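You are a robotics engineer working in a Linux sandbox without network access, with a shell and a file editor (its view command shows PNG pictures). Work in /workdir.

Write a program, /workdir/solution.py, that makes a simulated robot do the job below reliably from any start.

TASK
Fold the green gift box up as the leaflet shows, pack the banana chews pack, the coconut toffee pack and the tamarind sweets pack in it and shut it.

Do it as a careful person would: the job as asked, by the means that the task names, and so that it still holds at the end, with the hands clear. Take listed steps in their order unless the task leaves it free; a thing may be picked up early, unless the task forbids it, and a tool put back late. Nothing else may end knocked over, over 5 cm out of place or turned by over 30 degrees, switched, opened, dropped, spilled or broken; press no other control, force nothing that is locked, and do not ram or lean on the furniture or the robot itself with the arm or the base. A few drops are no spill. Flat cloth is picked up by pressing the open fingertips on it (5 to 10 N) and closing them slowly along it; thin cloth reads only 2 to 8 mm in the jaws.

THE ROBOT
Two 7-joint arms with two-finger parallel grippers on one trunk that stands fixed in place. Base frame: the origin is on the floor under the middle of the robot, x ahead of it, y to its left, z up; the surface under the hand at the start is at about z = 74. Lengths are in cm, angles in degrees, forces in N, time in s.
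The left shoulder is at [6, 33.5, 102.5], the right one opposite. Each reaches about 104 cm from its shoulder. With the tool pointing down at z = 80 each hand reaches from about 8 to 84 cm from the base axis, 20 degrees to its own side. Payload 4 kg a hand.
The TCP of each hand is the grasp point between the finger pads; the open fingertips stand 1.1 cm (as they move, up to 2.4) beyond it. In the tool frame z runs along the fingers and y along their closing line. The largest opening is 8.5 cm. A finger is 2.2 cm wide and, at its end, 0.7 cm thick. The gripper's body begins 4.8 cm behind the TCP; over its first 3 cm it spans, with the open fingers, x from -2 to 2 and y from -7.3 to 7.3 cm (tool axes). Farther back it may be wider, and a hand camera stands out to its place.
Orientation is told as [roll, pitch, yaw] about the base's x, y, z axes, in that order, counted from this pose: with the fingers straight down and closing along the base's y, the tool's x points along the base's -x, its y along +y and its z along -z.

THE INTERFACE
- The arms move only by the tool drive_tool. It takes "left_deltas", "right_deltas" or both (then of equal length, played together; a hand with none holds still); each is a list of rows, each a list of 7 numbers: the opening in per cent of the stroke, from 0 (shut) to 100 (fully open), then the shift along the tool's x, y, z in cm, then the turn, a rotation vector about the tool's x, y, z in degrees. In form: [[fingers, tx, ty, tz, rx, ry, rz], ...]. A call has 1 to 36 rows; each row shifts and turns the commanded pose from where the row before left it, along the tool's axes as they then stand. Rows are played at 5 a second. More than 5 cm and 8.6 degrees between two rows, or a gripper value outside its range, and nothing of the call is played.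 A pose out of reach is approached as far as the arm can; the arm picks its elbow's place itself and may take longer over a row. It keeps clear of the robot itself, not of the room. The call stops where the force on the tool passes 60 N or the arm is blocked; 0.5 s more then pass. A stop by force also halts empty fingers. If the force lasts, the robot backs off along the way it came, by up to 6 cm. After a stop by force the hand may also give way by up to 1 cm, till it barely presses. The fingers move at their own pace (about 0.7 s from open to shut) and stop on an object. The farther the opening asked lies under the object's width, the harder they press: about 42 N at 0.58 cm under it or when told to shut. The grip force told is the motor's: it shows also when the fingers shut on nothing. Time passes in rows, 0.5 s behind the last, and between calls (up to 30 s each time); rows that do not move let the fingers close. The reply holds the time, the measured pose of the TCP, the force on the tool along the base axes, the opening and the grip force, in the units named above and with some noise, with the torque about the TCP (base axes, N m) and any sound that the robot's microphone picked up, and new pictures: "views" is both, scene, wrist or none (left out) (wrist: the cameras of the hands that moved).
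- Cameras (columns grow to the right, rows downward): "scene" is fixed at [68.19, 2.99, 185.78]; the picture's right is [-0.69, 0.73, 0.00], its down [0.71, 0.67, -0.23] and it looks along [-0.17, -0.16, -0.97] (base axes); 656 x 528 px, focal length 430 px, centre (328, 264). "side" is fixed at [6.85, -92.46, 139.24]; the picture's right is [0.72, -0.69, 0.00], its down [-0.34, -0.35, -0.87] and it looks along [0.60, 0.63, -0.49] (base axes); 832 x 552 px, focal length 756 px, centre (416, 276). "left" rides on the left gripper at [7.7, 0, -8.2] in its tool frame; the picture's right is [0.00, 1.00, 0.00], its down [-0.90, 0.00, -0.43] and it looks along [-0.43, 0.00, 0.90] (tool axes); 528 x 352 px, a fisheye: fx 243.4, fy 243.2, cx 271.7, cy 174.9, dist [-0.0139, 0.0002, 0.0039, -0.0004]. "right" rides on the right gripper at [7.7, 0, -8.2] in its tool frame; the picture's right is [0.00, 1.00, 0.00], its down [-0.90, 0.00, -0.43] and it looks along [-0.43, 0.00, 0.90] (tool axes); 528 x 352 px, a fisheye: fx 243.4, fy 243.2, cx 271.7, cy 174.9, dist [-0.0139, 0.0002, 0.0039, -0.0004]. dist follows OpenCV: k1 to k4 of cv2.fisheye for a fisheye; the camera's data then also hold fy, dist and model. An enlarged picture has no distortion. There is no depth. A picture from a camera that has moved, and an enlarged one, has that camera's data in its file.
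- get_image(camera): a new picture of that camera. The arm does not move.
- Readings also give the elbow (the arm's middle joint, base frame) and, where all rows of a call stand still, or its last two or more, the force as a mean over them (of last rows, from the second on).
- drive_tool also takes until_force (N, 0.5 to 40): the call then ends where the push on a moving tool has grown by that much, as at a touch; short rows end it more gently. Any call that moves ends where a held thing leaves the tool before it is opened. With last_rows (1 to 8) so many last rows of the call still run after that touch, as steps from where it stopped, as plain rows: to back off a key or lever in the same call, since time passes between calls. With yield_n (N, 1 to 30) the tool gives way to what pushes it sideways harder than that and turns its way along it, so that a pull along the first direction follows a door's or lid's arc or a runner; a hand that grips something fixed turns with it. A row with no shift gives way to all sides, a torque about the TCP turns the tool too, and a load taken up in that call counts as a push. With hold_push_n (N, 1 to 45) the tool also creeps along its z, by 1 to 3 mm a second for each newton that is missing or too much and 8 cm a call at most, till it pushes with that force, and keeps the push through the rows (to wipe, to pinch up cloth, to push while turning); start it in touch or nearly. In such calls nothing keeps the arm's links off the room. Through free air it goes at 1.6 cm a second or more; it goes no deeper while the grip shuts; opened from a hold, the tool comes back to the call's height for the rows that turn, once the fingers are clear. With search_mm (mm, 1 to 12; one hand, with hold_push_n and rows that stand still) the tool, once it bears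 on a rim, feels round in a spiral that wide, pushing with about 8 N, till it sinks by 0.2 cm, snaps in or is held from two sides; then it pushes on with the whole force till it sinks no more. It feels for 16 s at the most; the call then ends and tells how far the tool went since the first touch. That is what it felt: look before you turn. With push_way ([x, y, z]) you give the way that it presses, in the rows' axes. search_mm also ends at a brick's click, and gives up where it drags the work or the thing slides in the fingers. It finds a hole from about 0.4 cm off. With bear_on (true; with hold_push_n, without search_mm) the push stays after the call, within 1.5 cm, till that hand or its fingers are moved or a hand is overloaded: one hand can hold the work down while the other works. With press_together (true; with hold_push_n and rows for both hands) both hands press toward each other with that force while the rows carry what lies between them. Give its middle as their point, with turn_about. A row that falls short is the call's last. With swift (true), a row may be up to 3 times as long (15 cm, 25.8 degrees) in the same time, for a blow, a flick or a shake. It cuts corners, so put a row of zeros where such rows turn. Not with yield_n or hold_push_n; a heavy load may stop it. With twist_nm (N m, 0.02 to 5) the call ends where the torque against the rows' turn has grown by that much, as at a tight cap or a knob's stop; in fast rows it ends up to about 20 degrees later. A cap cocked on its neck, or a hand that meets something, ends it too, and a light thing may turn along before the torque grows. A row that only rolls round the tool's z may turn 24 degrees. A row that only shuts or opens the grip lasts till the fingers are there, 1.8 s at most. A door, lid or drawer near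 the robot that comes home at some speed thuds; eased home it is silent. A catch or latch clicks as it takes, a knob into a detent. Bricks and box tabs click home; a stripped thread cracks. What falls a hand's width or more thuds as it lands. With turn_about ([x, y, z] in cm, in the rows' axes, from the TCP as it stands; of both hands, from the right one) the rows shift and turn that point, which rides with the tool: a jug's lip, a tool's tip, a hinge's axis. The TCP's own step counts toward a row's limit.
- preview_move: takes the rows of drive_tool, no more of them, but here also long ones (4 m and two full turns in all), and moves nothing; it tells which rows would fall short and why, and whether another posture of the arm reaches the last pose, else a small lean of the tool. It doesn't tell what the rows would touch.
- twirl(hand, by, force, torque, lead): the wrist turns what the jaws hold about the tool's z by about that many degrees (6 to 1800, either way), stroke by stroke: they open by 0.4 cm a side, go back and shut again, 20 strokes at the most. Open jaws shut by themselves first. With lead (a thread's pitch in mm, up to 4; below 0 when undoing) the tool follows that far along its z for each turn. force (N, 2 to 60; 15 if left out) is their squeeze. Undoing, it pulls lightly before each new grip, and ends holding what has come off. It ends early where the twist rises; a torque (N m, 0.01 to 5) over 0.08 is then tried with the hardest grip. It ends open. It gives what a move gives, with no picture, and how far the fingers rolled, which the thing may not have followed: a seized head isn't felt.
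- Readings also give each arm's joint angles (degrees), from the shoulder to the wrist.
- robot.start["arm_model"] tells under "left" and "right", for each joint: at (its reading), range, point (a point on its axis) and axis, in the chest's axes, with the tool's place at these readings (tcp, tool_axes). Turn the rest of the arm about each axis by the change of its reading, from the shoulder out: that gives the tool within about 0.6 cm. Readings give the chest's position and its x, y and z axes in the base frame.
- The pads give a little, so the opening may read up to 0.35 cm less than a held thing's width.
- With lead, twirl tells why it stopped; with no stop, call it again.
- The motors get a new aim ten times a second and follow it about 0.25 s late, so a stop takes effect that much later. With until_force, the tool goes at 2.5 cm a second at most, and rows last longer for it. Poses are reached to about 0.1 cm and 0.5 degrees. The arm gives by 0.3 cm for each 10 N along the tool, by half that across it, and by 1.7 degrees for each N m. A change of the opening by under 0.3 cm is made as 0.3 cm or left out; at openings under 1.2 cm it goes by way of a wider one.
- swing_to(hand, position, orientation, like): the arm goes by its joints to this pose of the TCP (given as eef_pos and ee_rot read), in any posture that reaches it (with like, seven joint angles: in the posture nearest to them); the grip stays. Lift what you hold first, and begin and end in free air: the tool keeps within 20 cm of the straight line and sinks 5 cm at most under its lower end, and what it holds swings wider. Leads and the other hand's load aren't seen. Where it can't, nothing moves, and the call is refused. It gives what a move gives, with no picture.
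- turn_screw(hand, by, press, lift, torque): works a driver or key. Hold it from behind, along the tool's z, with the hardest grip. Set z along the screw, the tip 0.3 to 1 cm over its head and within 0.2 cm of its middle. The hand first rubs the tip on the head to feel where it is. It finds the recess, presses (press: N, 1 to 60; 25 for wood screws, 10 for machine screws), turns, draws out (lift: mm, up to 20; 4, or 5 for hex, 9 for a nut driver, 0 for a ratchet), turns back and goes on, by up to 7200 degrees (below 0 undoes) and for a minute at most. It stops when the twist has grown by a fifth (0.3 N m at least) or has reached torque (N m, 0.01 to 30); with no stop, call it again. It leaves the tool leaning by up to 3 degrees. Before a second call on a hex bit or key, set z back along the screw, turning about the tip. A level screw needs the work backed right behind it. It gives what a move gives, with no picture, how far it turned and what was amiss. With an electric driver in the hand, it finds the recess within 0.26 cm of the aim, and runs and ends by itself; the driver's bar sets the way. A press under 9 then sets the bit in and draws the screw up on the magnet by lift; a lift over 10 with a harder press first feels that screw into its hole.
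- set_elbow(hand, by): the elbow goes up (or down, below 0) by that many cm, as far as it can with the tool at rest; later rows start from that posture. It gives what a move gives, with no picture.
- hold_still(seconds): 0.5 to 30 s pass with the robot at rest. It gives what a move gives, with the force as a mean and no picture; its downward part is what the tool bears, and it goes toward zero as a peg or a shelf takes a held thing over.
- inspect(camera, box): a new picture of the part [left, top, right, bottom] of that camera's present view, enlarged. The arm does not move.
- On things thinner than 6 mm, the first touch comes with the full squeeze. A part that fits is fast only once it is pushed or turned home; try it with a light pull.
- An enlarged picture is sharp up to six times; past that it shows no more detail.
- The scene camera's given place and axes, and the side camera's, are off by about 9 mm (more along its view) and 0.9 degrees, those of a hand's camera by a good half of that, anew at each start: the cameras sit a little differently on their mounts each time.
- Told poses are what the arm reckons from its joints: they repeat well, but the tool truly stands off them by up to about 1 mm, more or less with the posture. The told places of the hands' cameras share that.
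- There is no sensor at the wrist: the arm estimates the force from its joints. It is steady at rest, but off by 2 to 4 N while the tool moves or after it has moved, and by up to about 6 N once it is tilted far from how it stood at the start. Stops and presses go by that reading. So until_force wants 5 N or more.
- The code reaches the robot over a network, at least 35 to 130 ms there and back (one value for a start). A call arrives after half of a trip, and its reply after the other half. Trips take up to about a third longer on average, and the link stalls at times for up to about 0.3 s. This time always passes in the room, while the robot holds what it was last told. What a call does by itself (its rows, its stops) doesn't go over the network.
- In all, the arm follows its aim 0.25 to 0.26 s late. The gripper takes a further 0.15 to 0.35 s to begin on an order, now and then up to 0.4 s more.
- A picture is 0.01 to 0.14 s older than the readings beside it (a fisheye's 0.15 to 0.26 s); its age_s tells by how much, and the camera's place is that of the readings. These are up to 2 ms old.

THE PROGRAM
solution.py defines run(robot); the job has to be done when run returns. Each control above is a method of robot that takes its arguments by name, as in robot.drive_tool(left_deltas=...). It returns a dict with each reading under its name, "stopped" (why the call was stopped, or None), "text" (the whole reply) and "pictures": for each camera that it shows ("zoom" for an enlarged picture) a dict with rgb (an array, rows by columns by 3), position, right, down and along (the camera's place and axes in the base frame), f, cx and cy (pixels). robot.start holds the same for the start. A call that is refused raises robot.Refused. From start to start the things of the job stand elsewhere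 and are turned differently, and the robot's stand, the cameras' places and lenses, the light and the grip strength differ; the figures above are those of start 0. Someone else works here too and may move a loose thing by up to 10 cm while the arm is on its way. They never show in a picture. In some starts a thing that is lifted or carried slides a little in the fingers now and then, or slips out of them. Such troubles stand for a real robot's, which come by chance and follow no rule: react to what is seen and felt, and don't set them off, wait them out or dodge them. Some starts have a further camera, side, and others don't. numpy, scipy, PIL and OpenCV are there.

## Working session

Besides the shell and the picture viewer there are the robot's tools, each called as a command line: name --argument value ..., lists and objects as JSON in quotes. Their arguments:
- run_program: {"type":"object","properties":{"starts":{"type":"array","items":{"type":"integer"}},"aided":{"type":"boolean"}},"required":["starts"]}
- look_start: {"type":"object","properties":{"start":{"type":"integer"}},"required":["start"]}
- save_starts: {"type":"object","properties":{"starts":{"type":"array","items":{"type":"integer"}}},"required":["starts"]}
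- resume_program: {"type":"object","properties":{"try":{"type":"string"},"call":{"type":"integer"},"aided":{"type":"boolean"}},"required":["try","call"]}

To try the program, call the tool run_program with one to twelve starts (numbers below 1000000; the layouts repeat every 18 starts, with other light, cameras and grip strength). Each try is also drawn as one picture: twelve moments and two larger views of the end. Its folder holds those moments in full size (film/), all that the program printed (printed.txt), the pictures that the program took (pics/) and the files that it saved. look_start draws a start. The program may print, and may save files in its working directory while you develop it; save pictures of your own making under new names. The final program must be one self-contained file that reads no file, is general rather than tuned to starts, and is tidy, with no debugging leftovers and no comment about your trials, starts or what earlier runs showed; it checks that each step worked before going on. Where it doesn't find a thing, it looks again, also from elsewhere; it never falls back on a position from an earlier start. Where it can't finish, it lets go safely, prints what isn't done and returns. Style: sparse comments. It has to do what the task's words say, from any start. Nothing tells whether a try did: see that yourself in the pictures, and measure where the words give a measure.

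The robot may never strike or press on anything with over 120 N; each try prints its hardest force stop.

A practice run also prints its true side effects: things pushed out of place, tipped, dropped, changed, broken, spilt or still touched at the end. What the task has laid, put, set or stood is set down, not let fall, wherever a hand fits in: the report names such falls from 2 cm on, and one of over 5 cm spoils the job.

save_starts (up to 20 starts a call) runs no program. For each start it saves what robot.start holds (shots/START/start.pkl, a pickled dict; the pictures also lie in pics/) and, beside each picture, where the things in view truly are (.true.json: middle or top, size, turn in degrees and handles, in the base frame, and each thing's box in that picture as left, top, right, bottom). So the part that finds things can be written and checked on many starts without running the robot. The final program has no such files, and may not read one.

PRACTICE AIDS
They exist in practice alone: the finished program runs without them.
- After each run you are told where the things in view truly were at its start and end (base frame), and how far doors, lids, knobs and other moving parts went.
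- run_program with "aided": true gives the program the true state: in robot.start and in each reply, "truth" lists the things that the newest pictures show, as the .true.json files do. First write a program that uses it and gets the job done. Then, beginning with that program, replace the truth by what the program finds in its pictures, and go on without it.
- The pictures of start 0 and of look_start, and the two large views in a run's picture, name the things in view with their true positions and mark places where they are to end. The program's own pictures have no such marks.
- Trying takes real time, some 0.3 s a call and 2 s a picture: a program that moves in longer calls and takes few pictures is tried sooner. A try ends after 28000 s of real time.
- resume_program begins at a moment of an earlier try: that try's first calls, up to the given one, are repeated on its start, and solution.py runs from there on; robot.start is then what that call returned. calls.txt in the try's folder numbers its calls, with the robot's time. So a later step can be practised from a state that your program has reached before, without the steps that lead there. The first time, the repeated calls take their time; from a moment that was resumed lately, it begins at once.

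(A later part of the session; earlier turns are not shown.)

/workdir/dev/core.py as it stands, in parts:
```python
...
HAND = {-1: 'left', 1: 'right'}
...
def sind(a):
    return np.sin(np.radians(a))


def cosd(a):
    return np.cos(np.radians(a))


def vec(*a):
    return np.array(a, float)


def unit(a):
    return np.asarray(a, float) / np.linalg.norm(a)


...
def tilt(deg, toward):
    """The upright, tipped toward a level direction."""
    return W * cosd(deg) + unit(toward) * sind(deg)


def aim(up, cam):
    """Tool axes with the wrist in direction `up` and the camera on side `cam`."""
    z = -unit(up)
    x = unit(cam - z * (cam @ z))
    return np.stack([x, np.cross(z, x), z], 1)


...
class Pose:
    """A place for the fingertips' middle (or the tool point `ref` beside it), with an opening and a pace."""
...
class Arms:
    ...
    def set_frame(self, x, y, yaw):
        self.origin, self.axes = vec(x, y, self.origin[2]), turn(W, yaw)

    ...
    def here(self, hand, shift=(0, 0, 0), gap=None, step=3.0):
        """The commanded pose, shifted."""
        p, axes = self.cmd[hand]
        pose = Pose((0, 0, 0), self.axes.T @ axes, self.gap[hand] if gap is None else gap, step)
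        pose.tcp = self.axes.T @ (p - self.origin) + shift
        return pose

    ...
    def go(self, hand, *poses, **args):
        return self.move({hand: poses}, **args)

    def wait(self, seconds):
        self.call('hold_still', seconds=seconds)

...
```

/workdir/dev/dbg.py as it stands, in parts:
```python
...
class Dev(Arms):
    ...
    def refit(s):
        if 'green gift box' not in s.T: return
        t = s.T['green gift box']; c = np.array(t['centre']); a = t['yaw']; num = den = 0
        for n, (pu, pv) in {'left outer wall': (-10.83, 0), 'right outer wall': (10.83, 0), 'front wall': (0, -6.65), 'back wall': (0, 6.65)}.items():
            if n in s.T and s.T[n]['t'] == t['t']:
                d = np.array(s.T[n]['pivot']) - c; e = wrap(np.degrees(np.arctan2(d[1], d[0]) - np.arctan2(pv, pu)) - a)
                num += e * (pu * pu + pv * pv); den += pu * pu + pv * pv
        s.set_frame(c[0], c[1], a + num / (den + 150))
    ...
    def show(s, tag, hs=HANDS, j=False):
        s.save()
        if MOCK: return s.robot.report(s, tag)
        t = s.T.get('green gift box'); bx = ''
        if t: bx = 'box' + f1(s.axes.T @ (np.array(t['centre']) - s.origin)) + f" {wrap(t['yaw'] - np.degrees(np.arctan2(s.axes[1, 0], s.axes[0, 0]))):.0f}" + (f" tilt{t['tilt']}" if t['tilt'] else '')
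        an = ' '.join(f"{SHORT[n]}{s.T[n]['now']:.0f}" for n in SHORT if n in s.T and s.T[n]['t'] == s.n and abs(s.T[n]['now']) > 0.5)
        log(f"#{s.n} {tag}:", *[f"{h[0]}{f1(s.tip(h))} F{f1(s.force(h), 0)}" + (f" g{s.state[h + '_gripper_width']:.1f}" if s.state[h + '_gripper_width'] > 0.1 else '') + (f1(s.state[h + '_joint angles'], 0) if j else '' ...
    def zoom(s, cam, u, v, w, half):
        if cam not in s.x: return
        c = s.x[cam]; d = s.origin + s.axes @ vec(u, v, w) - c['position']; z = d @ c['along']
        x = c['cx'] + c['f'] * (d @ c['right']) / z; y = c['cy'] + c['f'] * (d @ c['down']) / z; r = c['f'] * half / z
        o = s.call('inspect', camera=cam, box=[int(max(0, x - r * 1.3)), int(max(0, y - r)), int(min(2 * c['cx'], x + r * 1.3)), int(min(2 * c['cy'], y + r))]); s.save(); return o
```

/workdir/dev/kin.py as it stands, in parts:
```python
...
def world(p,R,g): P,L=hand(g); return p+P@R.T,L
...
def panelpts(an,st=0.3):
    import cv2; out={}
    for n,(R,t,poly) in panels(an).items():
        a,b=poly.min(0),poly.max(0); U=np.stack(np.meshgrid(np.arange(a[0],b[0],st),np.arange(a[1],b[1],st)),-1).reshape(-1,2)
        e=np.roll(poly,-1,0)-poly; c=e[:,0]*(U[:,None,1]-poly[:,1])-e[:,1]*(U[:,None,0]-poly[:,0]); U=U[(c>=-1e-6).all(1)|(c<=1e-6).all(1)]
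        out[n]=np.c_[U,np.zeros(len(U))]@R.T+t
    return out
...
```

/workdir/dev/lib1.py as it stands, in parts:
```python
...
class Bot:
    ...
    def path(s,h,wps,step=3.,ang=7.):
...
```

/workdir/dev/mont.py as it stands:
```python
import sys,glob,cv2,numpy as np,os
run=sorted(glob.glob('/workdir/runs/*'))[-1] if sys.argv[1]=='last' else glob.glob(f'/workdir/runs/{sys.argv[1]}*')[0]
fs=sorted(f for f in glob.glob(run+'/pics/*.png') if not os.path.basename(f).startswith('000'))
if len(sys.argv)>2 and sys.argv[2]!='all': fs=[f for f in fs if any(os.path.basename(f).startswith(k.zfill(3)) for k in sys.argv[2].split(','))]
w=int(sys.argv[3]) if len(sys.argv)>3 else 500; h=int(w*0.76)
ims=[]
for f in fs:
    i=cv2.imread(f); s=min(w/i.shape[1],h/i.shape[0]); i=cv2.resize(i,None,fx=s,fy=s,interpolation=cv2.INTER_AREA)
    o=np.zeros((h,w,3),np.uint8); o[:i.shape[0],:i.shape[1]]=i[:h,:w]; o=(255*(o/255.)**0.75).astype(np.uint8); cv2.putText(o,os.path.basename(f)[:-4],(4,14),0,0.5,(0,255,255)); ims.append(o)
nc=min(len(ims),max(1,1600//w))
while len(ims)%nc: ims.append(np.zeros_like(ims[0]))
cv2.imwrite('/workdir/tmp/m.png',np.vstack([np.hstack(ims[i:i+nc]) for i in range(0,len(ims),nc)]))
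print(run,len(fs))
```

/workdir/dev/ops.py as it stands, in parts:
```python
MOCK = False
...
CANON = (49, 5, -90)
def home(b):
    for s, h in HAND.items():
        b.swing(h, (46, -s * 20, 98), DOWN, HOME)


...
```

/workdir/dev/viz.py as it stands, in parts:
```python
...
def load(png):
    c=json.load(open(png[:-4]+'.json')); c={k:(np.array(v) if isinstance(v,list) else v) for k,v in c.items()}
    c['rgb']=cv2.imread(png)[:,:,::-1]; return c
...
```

```bash
cd /workdir; dev/lg
```

```text
resumed 134 330.9 330.9
{'name': 'green gift box left inner wall', 'centre': [50.0, 15.6, 77.8], 'handles': [[50.0, 15.6, 75.4]], 'moves': 'turns', 'axis': [1.0, 0.02, 0.0], 'pivot': [50.0, 15.6, 81.0], 'now': 121.6, 'shut_open': [90.0, 0.0], 't': 135}
#136 slide: l[-10.7 0.0 3.1] F[-1 -2 13] g0.9 box[-0.2 0.7 0.1] 1 FW91 LFE90 LBE90 LO90 LT58 LI121 RFE84 RBE88
#137 slide: l[-10.7 0.0 3.1] F[-3 -4 23] g0.9 box[-0.2 0.7 0.1] 1 FW91 LFE90 LBE90 LO90 LT59 LI121 RFE84 RBE88
#138 slide: l[-10.7 0.0 3.1] F[-5 -7 33] g0.9 box[-0.2 0.7 0.1] 1 FW91 LFE90 LBE90 LO90 LT59 LI120 RFE84 RBE88
#139 slide: l[-10.7 0.1 2.7] F[-6 -6 34] g0.9 box[-0.2 0.7 0.1] 1 FW91 LFE90 LBE90 LO90 LT60 LI120 RFE84 RBE88
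#140 slide: l[-10.7 0.2 2.2] F[-6 -5 33] g0.9 box[-0.2 0.7 0.1] 1 FW91 LFE90 LBE90 LO90 LT60 LI119 RFE84 RBE88
#141 slide: l[-10.7 0.3 1.7] F[-6 -4 32] g0.9 box[-0.2 0.7 0.1] 1 FW91 LFE90 LBE90 LO90 LT61 LI119 RFE84 RBE88
#142 slide: l[-10.7 0.3 1.3] F[-6 -2 33] g0.9 box[-0.2 0.7 0.1] 1 FW91 LFE90 LBE90 LO90 LT61 LI118 RFE84 RBE88
#143 held: l[-10.7 0.3 1.2] F[-6 -2 33] g0.9 box[-0.2 0.7 0.1] 1 FW91 LFE90 LBE90 LO90 LT62 LI117 RFE84 RBE88
#145 open: l[-10.7 0.4 1.3] F[2 0 1] g2.5 box[-0.2 0.7 0.1] 1 FW91 LFE90 LBE90 LO90 LT55 LI116 RFE84 RBE88
#146 off: l[-10.5 0.0 9.7] F[2 -0 -0] g2.5 box[-0.5 0.7 0.2] 1 LFE89 LBE88 LO80 LT37 LI82 LW4 RFE80 RBE88 RO1
#148 end: l[-10.5 0.0 9.7] F[2 -0 -0] g2.5 box[-0.5 0.7 0.2] 1 LFE89 LBE88 LO80 LT37 LI82 LW4 RFE80 RBE88 RO1
```

```bash
cd /workdir; cat > dev/a4.py <<'EOF'

RESUME = '028_start16'
def run(robot):
    b = Dev(robot); s = -1; F, H = HAND[s], HAND[-s]
    if MOCK:
        b.set_frame(*CANON); home(b); b.x['an'] = dict(FW=90, BW=88, LID=-16, LFE=90, RFE=90, LBE=90, RBE=90, LO=90, LT=65, LI=115, RO=90, RT=90, RI=90)
        b.go(H, Pose((-s * 10.5, 0, 9), aim(W, s * U), 4)); b.go(F, Pose((s * 10.5, 0, 9), aim(W, -V), 4)); b.show('start')
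    def jaws(x, w, gap, lean, step=1.0, finger=1, v=0):
        across = vec(s * cosd(lean), 0, -sind(lean))
        return Pose(vec(s * x, v, w) + across * finger * gap / 2, aim(tilt(lean, s * U), -V), gap, step)
    b.zoom('side', s * 8, 0, 5, 14); b.refit()
    top = lambda x, w, lean, step: jaws(x, w, 0, lean, step, v=1.5)
    b.go(F, jaws(9, 3.1, 3, 0)); b.wait(0.5)
    b.go(F, jaws(8.5, 9, 4, 0, 2), top(17, 10, 30, 2), top(17.5, 6.5, 50, 2))
    b.go(F, top(15.3, 6.2, 50, 1), top(13.2, 7.0, 45, 1), top(10.8, 7.35, 30, 1), top(10.4, 6.8, 15, 0.3), top(10.2, 6.1, 5, 0.3)); b.show('press', F)
    b.go(H, b.here(H, W * 2, step=0.7), b.here(H, W * 6)); b.show('H off', F)
    b.go(H, jaws(-4, 12, 0, -25, 3, v=-1.5), jaws(3, 6, 0, -50, 2, v=-1.5), jaws(4.5, 3, 0, -50, 1, v=-1.5)); b.show('H in', j=True)
    for x in (9.2, 9.8, 10.2, 10.6):
        b.go(H, jaws(x, 2.2, 0, -50, 0.5, v=-1.5)); b.show('push')
    for w in (5.7, 5.3, 4.9, 4.5):
        b.go(F, top(10.2, w, 5, 0.2)); b.show('press')
    b.wait(3); b.show('held')
    b.go(H, jaws(6, 4, 0, -45, 1, v=-1.5), jaws(-4, 12, 0, -25, 3, v=-1.5)); b.show('H out')
    b.go(F, top(10.2, 8, 0, 0.6), top(17, 12, 0, 2)); b.wait(2); b.show('off', F)
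    b.zoom('side', s * 8, 0, 5, 14); b.zoom('scene', s * 8, 0, 5, 14); b.show('end', F)
EOF
dev/mk ops.py a4.py; python3 dev/mock.py 2>&1 | grep -v ': *$'
```

```text
  13s press: left j7=159 | l LO~follower:0.6 LT~follower:0.6 LI~follower:0.8
  14s H off: | l LO~follower:0.6 LT~follower:0.6 LI~follower:0.8
  19s H in: | l LO~follower:0.6 LT~follower:0.6 LI~follower:0.8
  22s push: hands 0.6 link/link | l LO~follower:0.6 LT~follower:0.6 LI~follower:0.8 | r FW~cam:0.6
  22s push: hands 0.6 link/link | l LO~follower:0.6 LT~follower:0.6 LI~follower:0.8 | r FW~cam:0.6 LFE~follower:0.8 LI~follower:0.6
  23s push: hands 0.4 follower/link | l LO~follower:0.6 LT~follower:0.6 LI~follower:0.8 | r FW~cam:0.6 LFE~follower:0.4 LO~follower:0.7 LI~follower:0.2
  24s push: hands 0.3 follower/link | l LO~follower:0.6 LT~follower:0.6 LI~follower:0.8 | r FW~cam:0.6 LFE~follower:0.0 LO~follower:0.3 LI~follower:-0.1
  25s press: hands 0.4 follower/link | l LBE~follower:0.9 LO~follower:0.2 LT~follower:0.2 LI~follower:0.6 | r FW~cam:0.6 LFE~follower:0.0 LO~follower:0.3 LI~follower:-0.1
  26s press: hands 0.5 follower/link | l LBE~follower:0.7 LO~follower:0.1 LT~follower:0.1 LI~follower:0.4 | r FW~cam:0.6 LFE~follower:0.0 LO~follower:0.3 LI~follower:-0.1
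  26s press: hands 0.6 follower/link | l LBE~follower:0.4 LO~follower:-0.0 LT~follower:0.1 LI~follower:0.4 | r FW~cam:0.6 LFE~follower:0.0 LO~follower:0.3 LI~follower:-0.1
  27s press: hands 0.5 link/palm | l LBE~follower:0.3 LO~follower:-0.0 LT~follower:0.1 LI~follower:0.3 | r FW~cam:0.6 LFE~follower:0.0 LO~follower:0.3 LI~follower:-0.1
  30s held: | l LBE~follower:0.3 LO~follower:-0.0 LT~follower:0.1 LI~follower:0.3 | r FW~cam:0.6 LFE~follower:0.0 LO~follower:0.3 LI~follower:-0.1
  33s H out: hands 0.3 link/link | l LBE~follower:0.3 LO~follower:-0.0 LT~follower:0.1 LI~follower:0.3
```

```bash
cd /workdir; sed -i 's/v=1\.5/v=2.6/; s/v=-1\.5/v=-2/g' dev/a4.py; dev/mk ops.py a4.py; python3 dev/mock.py 2>&1 | grep -v ': *$' | cut -c1-60 | head -12
```

```text
  13s press: left j7=159 | l LO~follower:0.6 LT~follower:0.6
  14s H off: | l LO~follower:0.6 LT~follower:0.6 LI~follower
  19s H in: | l LO~follower:0.6 LT~follower:0.6 LI~follower:
  22s push: hands 2.2 link/link | l LO~follower:0.6 LT~follo
  23s push: hands 2.0 follower/link | l LO~follower:0.6 LT~f
  23s push: hands 1.8 link/palm | l LO~follower:0.6 LT~follo
  24s push: hands 1.5 link/palm | l LO~follower:0.6 LT~follo
  25s press: hands 1.3 link/palm | l LBE~follower:0.8 LO~fol
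  26s press: hands 1.1 link/palm | l LBE~follower:0.5 LO~fol
  27s press: hands 0.9 link/palm | l LBE~follower:0.4 LO~fol
  28s press: hands 0.7 link/palm | l LBE~follower:0.3 LO~fol
  31s held: | l LBE~follower:0.3 LO~follower:-0.0 LT~followe
```

resume_program --try "runs/028_start16" --call 133 --aided true

```text
start 16: the program ran to its end; ended at 369 s after 21 calls; force stops 0; side effects: none; picture: runs/032_start16/film.png
truly, at the start (base frame, cm): green gift box middle [52.9, -4.0, 74.1], turned -69.0 degrees; banana chews pack middle [44.2, 39.0, 75.1], turned -81.0 degrees; green gift box inside top [53.2, -3.9, 74.3], turned -69.0 degrees; coconut toffee pack middle [56.3, 27.6, 75.1], turned 3.0 degrees; tamarind sweets pack middle [40.9, -32.8, 75.1], turned -10.0 degrees; green gift box left inner wall middle [45.3, 15.8, 74.1], turned to 0.0 degrees (shut 90.0, open 0.0); green gift box left wall top middle [46.6, 12.5, 74.1], turned to 0.0 degrees (shut 90.0, open 0.0); green gift box front wall middle [43.6, -7.5, 74.1], turned to 0.0 degrees (shut 90.0, open 0.0); green gift box right front ear middle [48.6, -20.1, 74.1], turned to -0.0 degrees (shut 90.0, open 0.0); green gift box left outer wall middle [47.8, 9.2, 74.1], turned to 0.0 degrees (shut 90.0, open 0.0); green gift box left front ear middle [38.9, 5.1, 74.1], turned to -0.0 degrees (shut 90.0, open 0.0); green gift box right outer wall middle [57.9, -17.2, 74.1], turned to 0.0 degrees (shut 90.0, open 0.0); green gift box left back ear middle [57.2, 12.1, 74.1], turned to 0.0 degrees (shut 90.0, open 0.0); green gift box right wall top middle [59.2, -20.5, 74.1], turned to 0.0 degrees (shut 90.0, open 0.0); green gift box right inner wall middle [60.4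, -23.8, 74.1], turned to 0.0 degrees (shut 90.0, open 0.0); green gift box back wall middle [62.1, -0.5, 74.1], turned to -0.0 degrees (shut 90.0, open 0.0)
truly, at the end (base frame, cm): green gift box middle [49.9, 5.5, 74.1], turned -92.0 degrees; banana chews pack middle [42.1, 46.1, 75.1], turned 180.0 degrees; green gift box inside top [50.3, 5.5, 74.3], turned -92.0 degrees; coconut toffee pack middle [56.1, 46.1, 75.1], turned 0.0 degrees; tamarind sweets pack middle [41.9, -38.1, 75.1], turned 0.0 degrees; green gift box left lid wing middle [59.2, 17.4, 87.0], turned to 3.8 degrees (shut 90.0, open 0.0); green gift box left wall top middle [50.2, 16.0, 80.6], turned to 92.9 degrees (shut 90.0, open 0.0); green gift box lid middle [59.0, 5.2, 86.8], turned to -16.8 degrees (shut 90.0, open 0.0); green gift box right front ear middle [46.0, -5.3, 77.2], turned to 81.3 degrees (shut 90.0, open 0.0); green gift box right lid wing middle [58.6, -6.9, 86.9], turned to 0.1 degrees (shut 90.0, open 0.0); green gift box left outer wall middle [50.3, 16.4, 77.4], turned to 89.6 degrees (shut 90.0, open 0.0); green gift box left back ear middle [54.0, 15.9, 77.4], turned to 89.6 degrees (shut 90.0, open 0.0); green gift box front wall middle [43.3, 5.7, 77.4], turned to 90.9 degrees (shut 90.0, open 0.0); green gift box left inner wall middle [50.2, 15.7, 77.4], turned to 86.5 degrees (shut 90.0, open 0.0); green gift box right back ear middle [53.4, -5.2, 77.4], turned to 88.0 degrees (shut 90.0, open 0.0); green gift box back wall middle [56.7, 5.3, 77.4], turned to 87.7 degrees (shut 90.0, open 0.0)
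truly, parts that move: green gift box left inner wall turns from 90 (shut) to 0 (open) degrees: 0 at the start, 0 to 121.7 on the way, 86.5 at the end; green gift box left wall top turns from 90 (shut) to 0 (open) degrees: 0 at the start, 0 to 93.9 on the way, 92.9 at the end; green gift box front wall turns from 90 (shut) to 0 (open) degrees: 0 at the start, 0 to 91.4 on the way, 90.9 at the end; green gift box right front ear turns from 90 (shut) to 0 (open) degrees: -0 at the start, -0 to 83.9 on the way, 81.3 at the end; green gift box left outer wall turns from 90 (shut) to 0 (open) degrees: 0 at the start, 0 to 90.7 on the way, 89.6 at the end; green gift box left front ear turns from 90 (shut) to 0 (open) degrees: -0 at the start, -0 to 101 on the way, 89.6 at the end; green gift box right outer wall turns from 90 (shut) to 0 (open) degrees: 0 at the start, 0 to 0.7 on the way, 0.7 at the end; green gift box left back ear turns from 90 (shut) to 0 (open) degrees: 0 at the start, 0 to 94 on the way, 89.6 at the end
```

```bash
cd /workdir; dev/lg
```

```text
resumed 134 330.9 330.9
#139 press: l[-10.4 2.7 7.0] F[-6 -5 16] box[-0.1 0.1 0.1] -0 LFE99 LBE93 LO91 LT56 LI65 LW4 RFE81 RBE88 RO1
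#140 H off: l[-10.4 2.7 6.9] F[-4 -3 15] box[-0.1 0.1 0.1] -0 BW84 LID-17 LFE101 LBE94 LO91 LT60 LI65 LW4 RFE81 RBE88
#141 H in: l[-10.4 2.7 7.0] F[-4 -3 15][-15 53 -59 94 47 59 123] r[-4.5 -1.9 3.1] F[-1 1 -2][-13 76 -63 102 52 13 124] box[0.0 0.1 0.1] -1 FW91 BW84 LID-17 LFE101 LBE94 LO91 LT61 LI65 LW4 RFE81 RBE88
#142 push: l[-10.4 2.8 6.9] F[-4 -3 14] r[-9.2 -2.0 2.2] F[-1 2 -2] box[0.0 0.1 0.1] -1 FW91 BW84 LID-17 LFE92 LBE91 LO90 LT65 LI107 LW4 RFE81 RBE88
#143 push: l[-10.4 2.8 6.9] F[-4 -3 14] r[-9.8 -2.0 2.2] F[0 1 -3] box[0.0 0.1 0.1] -1 FW91 BW84 LID-17 LFE90 LBE90 LO90 LT65 LI114 LW4 RFE81
#144 push: l[-10.4 2.8 6.9] F[-4 -3 14] r[-9.9 -2.1 2.2] F[6 -1 -2] box[0.0 0.1 0.1] -1 FW91 BW84 LID-17 LFE90 LBE90 LO90 LT66 LI114 LW4 RFE81
#145 push: l[-10.5 2.8 6.9] F[-6 -1 15] r[-10.2 -2.0 2.2] F[7 -1 -0] box[-0.3 -0.2 0.1] -3 FW91 BW84 LID-17 LFE90 LBE90 LO90 LT66 LI114 LW4 RFE81
#146 press: l[-10.5 2.8 6.9] F[-8 -2 21] r[-10.2 -2.0 2.2] F[7 -1 -1] box[-0.3 -0.2 0.1] -3 FW91 BW84 LID-17 LFE90 LBE90 LO90 LT67 LI113 LW4 RFE81
#147 press: l[-10.5 2.8 6.9] F[-9 -4 28] r[-10.2 -2.0 2.2] F[7 -0 -1] box[-0.3 -0.2 0.1] -3 FW91 BW84 LID-17 LFE90 LBE90 LO90 LT69 LI111 LW4 RFE81
#148 press: l[-10.5 2.8 6.9] F[-10 -5 36] r[-10.2 -2.0 2.2] F[7 0 -2] box[-0.3 -0.2 0.1] -3 FW91 BW84 LID-17 LFE90 LBE90 LO90 LT70 LI110 LW4 RFE81
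   #149>> heard: click, click
#149 press: l[-10.4 2.8 6.7] F[-9 -9 41] r[-10.2 -2.0 2.0] F[6 1 -4] box[-0.3 -0.2 0.1] -3 FW91 BW84 LID-17 LFE90 LBE90 LO90 LT84 LI97 LW4 RFE81
#150 held: l[-10.4 2.8 6.7] F[-8 -9 40] r[-10.2 -1.9 2.0] F[6 1 -5] box[-0.3 -0.2 0.1] -3 FW91 BW85 LID-17 LFE90 LBE90 LO90 LT91 LI90 LW4 RFE81
#151 H out: l[-10.4 2.9 6.7] F[-7 -8 39] r[4.0 -2.0 12.1] F[-1 1 -2] box[-0.3 -0.2 0.1] -3 BW85 LID-17 LFE90 LBE90 LO90 LT94 LI86 LW4 RFE81 RBE88
#153 off: l[-17.0 2.6 12.0] F[3 -0 -1] box[-0.1 -0.3 0.1] -3 FW91 LID-17 LFE90 LBE90 LO90 LT93 LI86 LW4 RFE81 RBE88
#155 end: l[-17.0 2.6 12.0] F[3 -0 -1] box[-0.1 -0.3 0.1] -3 FW91 LID-17 LFE90 LBE90 LO90 LT93 LI86 LW4 RFE81 RBE88
```

```bash
cd /workdir; cat > tmp/s1.py <<'EOF'
import sys; sys.path.insert(0,'/workdir/dev')
from kin import *
from core import *
import itertools
an=dict(FW=90,BW=87,LID=-16,LFE=90,RFE=90,LBE=90,RBE=90)
PP=panelpts(an); lid=np.vstack([PP[k] for k in('LID','TK','LW','RW')]); TL=cKDTree(lid)
s=-1; res=[]
for fv,fl in((-4,0),(-4,10),(-3,10),(-3,20),(-2,20)):
    F=Pose((s*10.5,fv,3.1),aim(tilt(fl,-V),-V),0.9); A,La=world(F.tcp,F.axes,10); TA=cKDTree(A)
    for hv,gap,li,lv,yaw in itertools.product((2,3.5,5),(0,8.5),(10,20),(-10,0,10),(0,20,45,70,90)):
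        up=unit(W-s*U*np.tan(np.radians(li))+V*np.tan(np.radians(lv))); R=aim(up,-V*cosd(yaw)+s*U*sind(yaw)*-1)
        sg=np.sign(R[:,1]@(s*U)+1e-6*R[1,1]*-1)
        H=Pose((s*10.2,hv,7),R,gap,ref=(0,sg*(gap/2+0.33) if gap else 0,0)); B,Lb=world(H.tcp,H.axes,gap/.085)
        d,i=TA.query(B,distance_upper_bound=6); k=d.argmin(); dl=TL.query(B,distance_upper_bound=6)[0].min()
        res.append((min(d[k],dl+.5),fv,fl,hv,gap,li,lv,yaw,round(d[k],1),round(dl,1),La[i[k]] if d[k]<6 else '',Lb[k]))
for f in((-4,0),(-4,10),(-3,10),(-3,20),(-2,20)):
  for g in (0,8.5):
    for r in sorted([r for r in res if r[1:3]==f and r[4]==g],reverse=True)[:3]: print(*r[1:])
EOF
python3 tmp/s1.py
```

```text
-4 0 5 0 20 10 20 0.8 0.1 block palm
-4 0 5 0 20 10 0 0.2 0.1 cyl cam
-4 0 5 0 10 10 0 0.2 0.0 cyl cam
-4 0 3.5 8.5 20 10 0 1.5 0.1 block follower
-4 0 5 8.5 10 0 90 0.7 0.1 block link
-4 0 5 8.5 20 0 0 1.5 0.1 link cam
-4 10 5 0 20 0 20 1.0 0.1 palm cam
-4 10 3.5 0 10 10 20 0.8 0.1 cyl cam
-4 10 3.5 0 20 10 20 1.6 0.1 block palm
-4 10 2 8.5 20 0 0 1.1 1.6 block link
-4 10 2 8.5 10 10 0 1.0 0.3 palm cam
-4 10 3.5 8.5 20 0 0 1.5 0.2 link cam
-3 10 3.5 0 20 10 20 0.7 0.1 block palm
-3 10 5 0 20 10 20 2.1 0.1 block palm
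-3 10 5 0 20 10 45 1.0 0.0 block link
-3 10 2 8.5 10 10 0 0.9 0.3 cyl vision
-3 10 3.5 8.5 20 0 0 1.5 0.2 link cam
-3 10 3.5 8.5 10 10 0 1.1 0.1 palm cam
-3 20 2 0 20 10 20 1.3 0.7 block palm
-3 20 3.5 0 20 0 20 0.9 1.2 palm cam
-3 20 2 0 10 10 20 0.8 0.7 block cam
-3 20 2 8.5 20 0 0 1.7 1.6 link cam
-3 20 2 8.5 10 0 20 1.4 0.6 block link
-3 20 2 8.5 10 10 0 1.2 0.3 palm cam
-2 20 5 0 20 0 20 1.0 0.1 palm cam
-2 20 3.5 0 10 10 20 1.1 0.1 block cam
-2 20 3.5 0 20 10 20 1.8 0.1 block palm
-2 20 2 8.5 20 0 0 1.2 1.6 block link
-2 20 2 8.5 10 10 0 1.1 0.3 palm cam
-2 20 3.5 8.5 20 0 0 1.7 0.2 link cam
```

```bash
cd /workdir; cut -c1-170 runs/023_start16/log.txt
```

```text
#5 grabbed: l[-0.0 0.1 0.8] F[2 0 2] g5.0 box[43.8 1.9 0.1] 12 
#10 grabbed: l[0.0 0.0 0.8] F[-1 -0 -1] g4.8 box[-5.0 -31.4 0.1] -72 
#15 grabbed: r[0.1 -0.0 0.8] F[0 1 0] g4.6 box[6.8 30.4 0.1] -59 
#22 pressed: l[-12.0 3.8 0.2] F[-2 -3 15] r[16.7 -0.6 0.2] F[-1 -4 12] box[0.0 0.0 0.1] 0 
#25 dragged by [-11.5 -0.5 0.0] -25: l[-20.8 8.0 9.5] F[1 -2 0] r[3.4 -7.9 9.5] F[-1 -1 -1] box[-7.9 -0.6 0.1] -16 RT1
#26 pressed: l[-13.9 1.9 0.2] F[-1 -4 15] r[15.1 1.5 0.2] F[0 -4 16] box[0.0 0.0 0.1] 0 RT1
#29 dragged by [-3.0 -0.6 0.0] -8: l[-16.5 3.1 9.5] F[3 -1 -1] r[12.2 -1.2 9.4] F[-1 1 -1] box[-1.9 -0.2 0.2] -5 LT1 RT1
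#29 canon: l[-14.8 2.1 9.5] F[3 -0 -1][-8 40 -38 96 29 54 139] r[14.2 0.2 9.4] F[-1 1 -1][6 42 -37 92 29 56 127] box[0.0 0.0 0.2] 0 LT1 RT1
#32 hold: l[-16.9 20.0 10.0] F[1 1 1] r[4.0 20.7 0.5] F[2 -6 17] g8.6 box[-0.1 0.1 0.2] 0 LT1
#33 in e=-0.04: l[-15.8 20.6 -0.0] F[-9 -3 3] box[-0.1 0.1 0.2] 0 LT1
#34    72: l[-12.2 20.6 5.1] F[-4 -2 9] box[-0.1 0.1 0.2] 0 LT1 LW69
#36    off: l[-14.8 20.4 8.6] F[2 -1 -0] box[-0.1 0.1 0.2] 0 LT1 LW35
#38 hold: l[-14.7 20.3 8.6] F[2 0 -2] r[-3.0 -3.4 0.7] F[6 -5 31] g8.6 box[0.0 0.0 0.1] 0 LT1 LW35
#39 scoop: l[-10.7 18.9 3.5] F[3 -2 1] g7.0 box[0.0 0.0 0.1] 0 LT1 LW35
#40 round wing: l[-11.0 18.9 1.5] F[4 -1 1] g1.6 box[0.0 0.0 0.1] 0 LT1 LW37
#43 140: l[-11.6 0.5 10.3] F[3 4 6] g0.3 r[-3.1 -3.3 0.7] F[4 -3 30] g8.6 box[-0.0 0.1 0.1] -1 FW1 BW135 LID-25 LBE-1 LT1 LW-9
#44 160: l[-11.6 -0.7 9.1] F[-3 3 19] g0.4[-44 92 -60 76 -7 76 141] r[-3.1 -3.3 0.7] F[4 -3 30] g8.6[60 51 -3 101 73 33 53] box[-0.0 0.1 0.1] -1 FW1 BW148 LID-33 LBE-28 L
#47 back: l[-11.6 9.0 12.2] F[1 -2 2] g0.3 r[-3.1 -3.3 0.7] F[4 -3 30] g8.6 box[-0.0 0.1 0.1] -1 FW1 BW86 LID-16 LBE-24 LT1 LW5
#50 let go: l[-18.9 9.1 12.0] F[1 0 1] g5.0 r[-3.1 -3.3 0.7] F[4 -3 30] g8.6 box[-0.0 0.1 0.1] -1 FW1 BW83 LID-16 LBE-24 LT1 LW4
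#51 back: l[-18.9 9.1 12.0] F[2 -0 1] g5.0[-51 88 -53 77 -26 69 108] r[-3.0 -8.3 8.9] F[-1 1 2] g8.5[61 39 -9 105 63 41 61] box[-0.0 0.1 0.1] 0 FW1 BW83 LID-16 LBE-24 LT1
#55 hold: l[-1.8 -8.5 0.3] F[-2 -5 35] g8.6 r[22.0 -9.1 11.9] F[-2 -0 -0] box[0.0 0.0 0.2] 0 BW83 LBE-24 LT1 RT1
#56 in e=-0.09: r[17.3 -9.4 -0.1] F[13 -0 7] box[0.0 0.0 0.2] 0 BW83 LBE-24 LT1 RBE-24 RT1
#57    72: r[13.2 -9.4 5.7] F[7 -3 12] box[0.0 0.0 0.2] 0 BW83 LT1 RFE69 RBE-24 RT1
#59    off: r[15.9 -9.5 9.2] F[-1 -0 -1] box[0.0 0.0 0.2] 0 BW83 LT1 RFE35 RBE-24 RT1
#61 hold: l[-0.8 1.9 0.3] F[-3 -9 32] g8.6 r[16.0 -9.4 9.2] F[-1 -1 -1] box[0.0 0.0 0.1] -0 BW82 LID-16 LBE-24 LT1 RFE35 RBE-24 RT1
#62 scoop: r[11.6 -10.3 3.5] F[-1 2 -3] g7.1 box[0.0 0.0 0.1] -0 BW82 LID-16 LBE-24 LT1 RFE35 RBE-24 RT1
#63 round ear: r[12.3 -10.2 1.7] F[-1 2 -2] g1.6 box[0.0 0.0 0.1] -0 BW82 LID-16 LBE-24 LT1 RFE35 RBE-24 RT1
#66 150: l[-0.8 1.9 0.3] F[-3 -7 31] g8.6 r[12.5 -4.3 3.2] F[-2 -3 2] g0.3 box[-0.0 0.1 0.1] 1 FW148 BW82 LID-16 LFE-30 LBE-24 RFE-34 RBE-24 RT1
#68 back: l[-0.8 2.0 0.3] F[-2 -7 31] g8.6 r[13.0 -6.8 3.7] F[-4 1 1] g0.3 box[-0.0 0.1 0.1] 1 FW85 BW82 LID-16 LFE-16 LBE-24 RFE2 RBE-24 RT1
#71 let go: l[-0.7 2.0 0.2] F[-3 -7 32] g8.6 r[19.9 -6.8 5.4] F[-3 2 -3] g4.0 box[-0.0 0.1 0.1] 1 FW85 BW82 LID-16 LFE-16 LBE-24 RFE2 RBE-24 RT1
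#73 walls: l[-1.0 0.9 9.7] F[3 -3 -1] g8.5[7 45 -44 94 43 54 114] r[19.9 -6.7 5.4] F[-3 1 -2] g4.0[-62 96 -64 111 10 35 113] box[-0.0 0.1 0.1] 1 FW85 BW82 LID-16 LBE-24 L
#76 hold: l[-2.8 -0.5 0.3] F[-2 -6 26] g7.3 r[24.1 -3.0 11.9] F[-2 1 -2] box[0.0 0.0 0.1] 0 FW85 BW82 LID-16 LFE-16 LBE-24 LT1 RFE2 RT1
#78 ear 1 -1: r[6.8 -3.4 1.0] F[-1 3 -2] box[0.0 0.0 0.1] 0 FW82 BW82 LFE-16 LBE-24 LT1 RFE151 RBE-24 RT1
#80    off: r[17.7 -0.5 10.0] F[-1 0 -2] box[0.0 0.0 0.1] 0 FW81 BW82 LFE-16 LBE-24 RFE88 RBE-24 RT1
#82 ear 1 1: r[6.7 3.6 0.9] F[-1 1 -1] box[0.1 0.0 0.1] 0 FW81 BW79 LFE-16 LBE-24 RFE88 RBE153 RT1
#84    off: r[17.8 0.5 10.0] F[-2 0 -2] box[0.1 0.0 0.1] 0 FW81 BW79 LFE-16 LBE-24 RFE88 RBE89
   #85>> stopped in row 5 (left hand): the held thing left the tool; the commanded pose is now the measured one
#87 ears: l[-3.0 -1.5 10.2] F[2 -1 -1] g7.0[5 41 -45 99 42 52 113] r[17.7 0.5 10.2] F[-2 1 -3][-43 71 -79 106 43 42 138] box[0.1 0.0 0.1] 0 FW81 BW79 LID-16 LFE-16 LW4 RF
#90 hold: l[-23.9 -3.1 12.0] F[2 0 1] r[2.9 -0.5 0.3] F[3 -2 21] g7.2 box[0.0 0.0 0.1] 0 FW81 BW79 LID-16 LFE-16 RFE88 RBE89
#92 ear -1 -1: l[-6.8 -3.5 1.1] F[2 -1 -1] box[0.0 0.0 0.1] 0 FW81 BW79 LFE153 LBE-24 RFE88 RBE89
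#94    off: l[-17.7 -0.5 10.1] F[1 -1 -0] box[-0.1 -0.0 0.1] 0 FW81 BW79 LFE89 LBE-24 LW4 RFE88 RBE89
#96 ear -1 1: l[-6.7 3.6 1.1] F[1 -0 0] box[-0.1 -0.0 0.1] 0 FW81 BW72 LFE89 LBE150 LW4 RFE88 RBE89
#98    off: l[-17.8 0.5 10.1] F[2 0 1] box[-0.1 0.1 0.1] 0 FW81 BW72 LFE89 LBE86 LW4 RFE88 RBE89
   #99>> stopped in row 5 (right hand): the held thing left the tool; the commanded pose is now the measured one
#101 ears: l[-17.7 0.5 10.1] F[2 -1 1][-56 75 -82 103 40 53 151] r[3.0 -1.5 10.2] F[-1 0 -0] g7.1[15 51 -52 86 49 63 102] box[-0.1 0.1 0.1] 0 FW81 BW72 LID-16 LFE89 LBE86
```

```bash
cd /workdir; df -h . | tail -1; du -sh runs shots; ls runs/032_start16 runs/032_start16/pics; head -5 runs/032_start16/calls.txt; tail -3 runs/032_start16/calls.txt; python3 - <<'EOF'
import pickle
S=pickle.load(open('shots/16/start.pkl','rb')); print(S.keys()); print({k:list(v.keys()) for k,v in S['pictures'].items()})
EOF
python3 dev/mont.py last all 520
```

```text
/dev/vda        252G  1.8G   80G   3% /
260M	runs
91M	shots
runs/032_start16:
calls.txt
film
film.png
log.txt
pics
printed.txt
solution.py
states.pkl

runs/032_start16/pics:
172_zoom.json
172_zoom.png
193_zoom.json
193_zoom.png
194_zoom.json
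194_zoom.png
1 1.5 s swing_to
2 3.1 s swing_to
3 3.1 s inspect
4 8.2 s drive_tool
5 9.3 s hold_still
152 368.8 s hold_still
153 368.9 s inspect
154 369.1 s inspect
dict_keys(['stopped', 'text', 'time', 'left_eef_pos', 'left_ee_rot', 'left_contact_force', 'left_torque', 'left_gripper_width', 'left_grip_force', 'left_joint angles', 'left_elbow', 'right_eef_pos', 'right_ee_rot', 'right_contact_force', 'right_torque', 'right_gripper_width', 'right_grip_force', 'right_joint angles', 'right_elbow', 'chest position', 'chest axes', 'pictures', 'arm_model'])
{'scene': ['position', 'right', 'down', 'along', 'f', 'cx', 'cy', 'age_s', 'rgb'], 'right': ['position', 'right', 'down', 'along', 'f', 'cx', 'cy', 'fy', 'dist', 'model', 'age_s', 'rgb'], 'left': ['position', 'right', 'down', 'along', 'f', 'cx', 'cy', 'fy', 'dist', 'model', 'age_s', 'rgb'], 'side': ['position', 'right', 'down', 'along', 'f', 'cx', 'cy', 'age_s', 'rgb']}
/workdir/runs/032_start16 3
```

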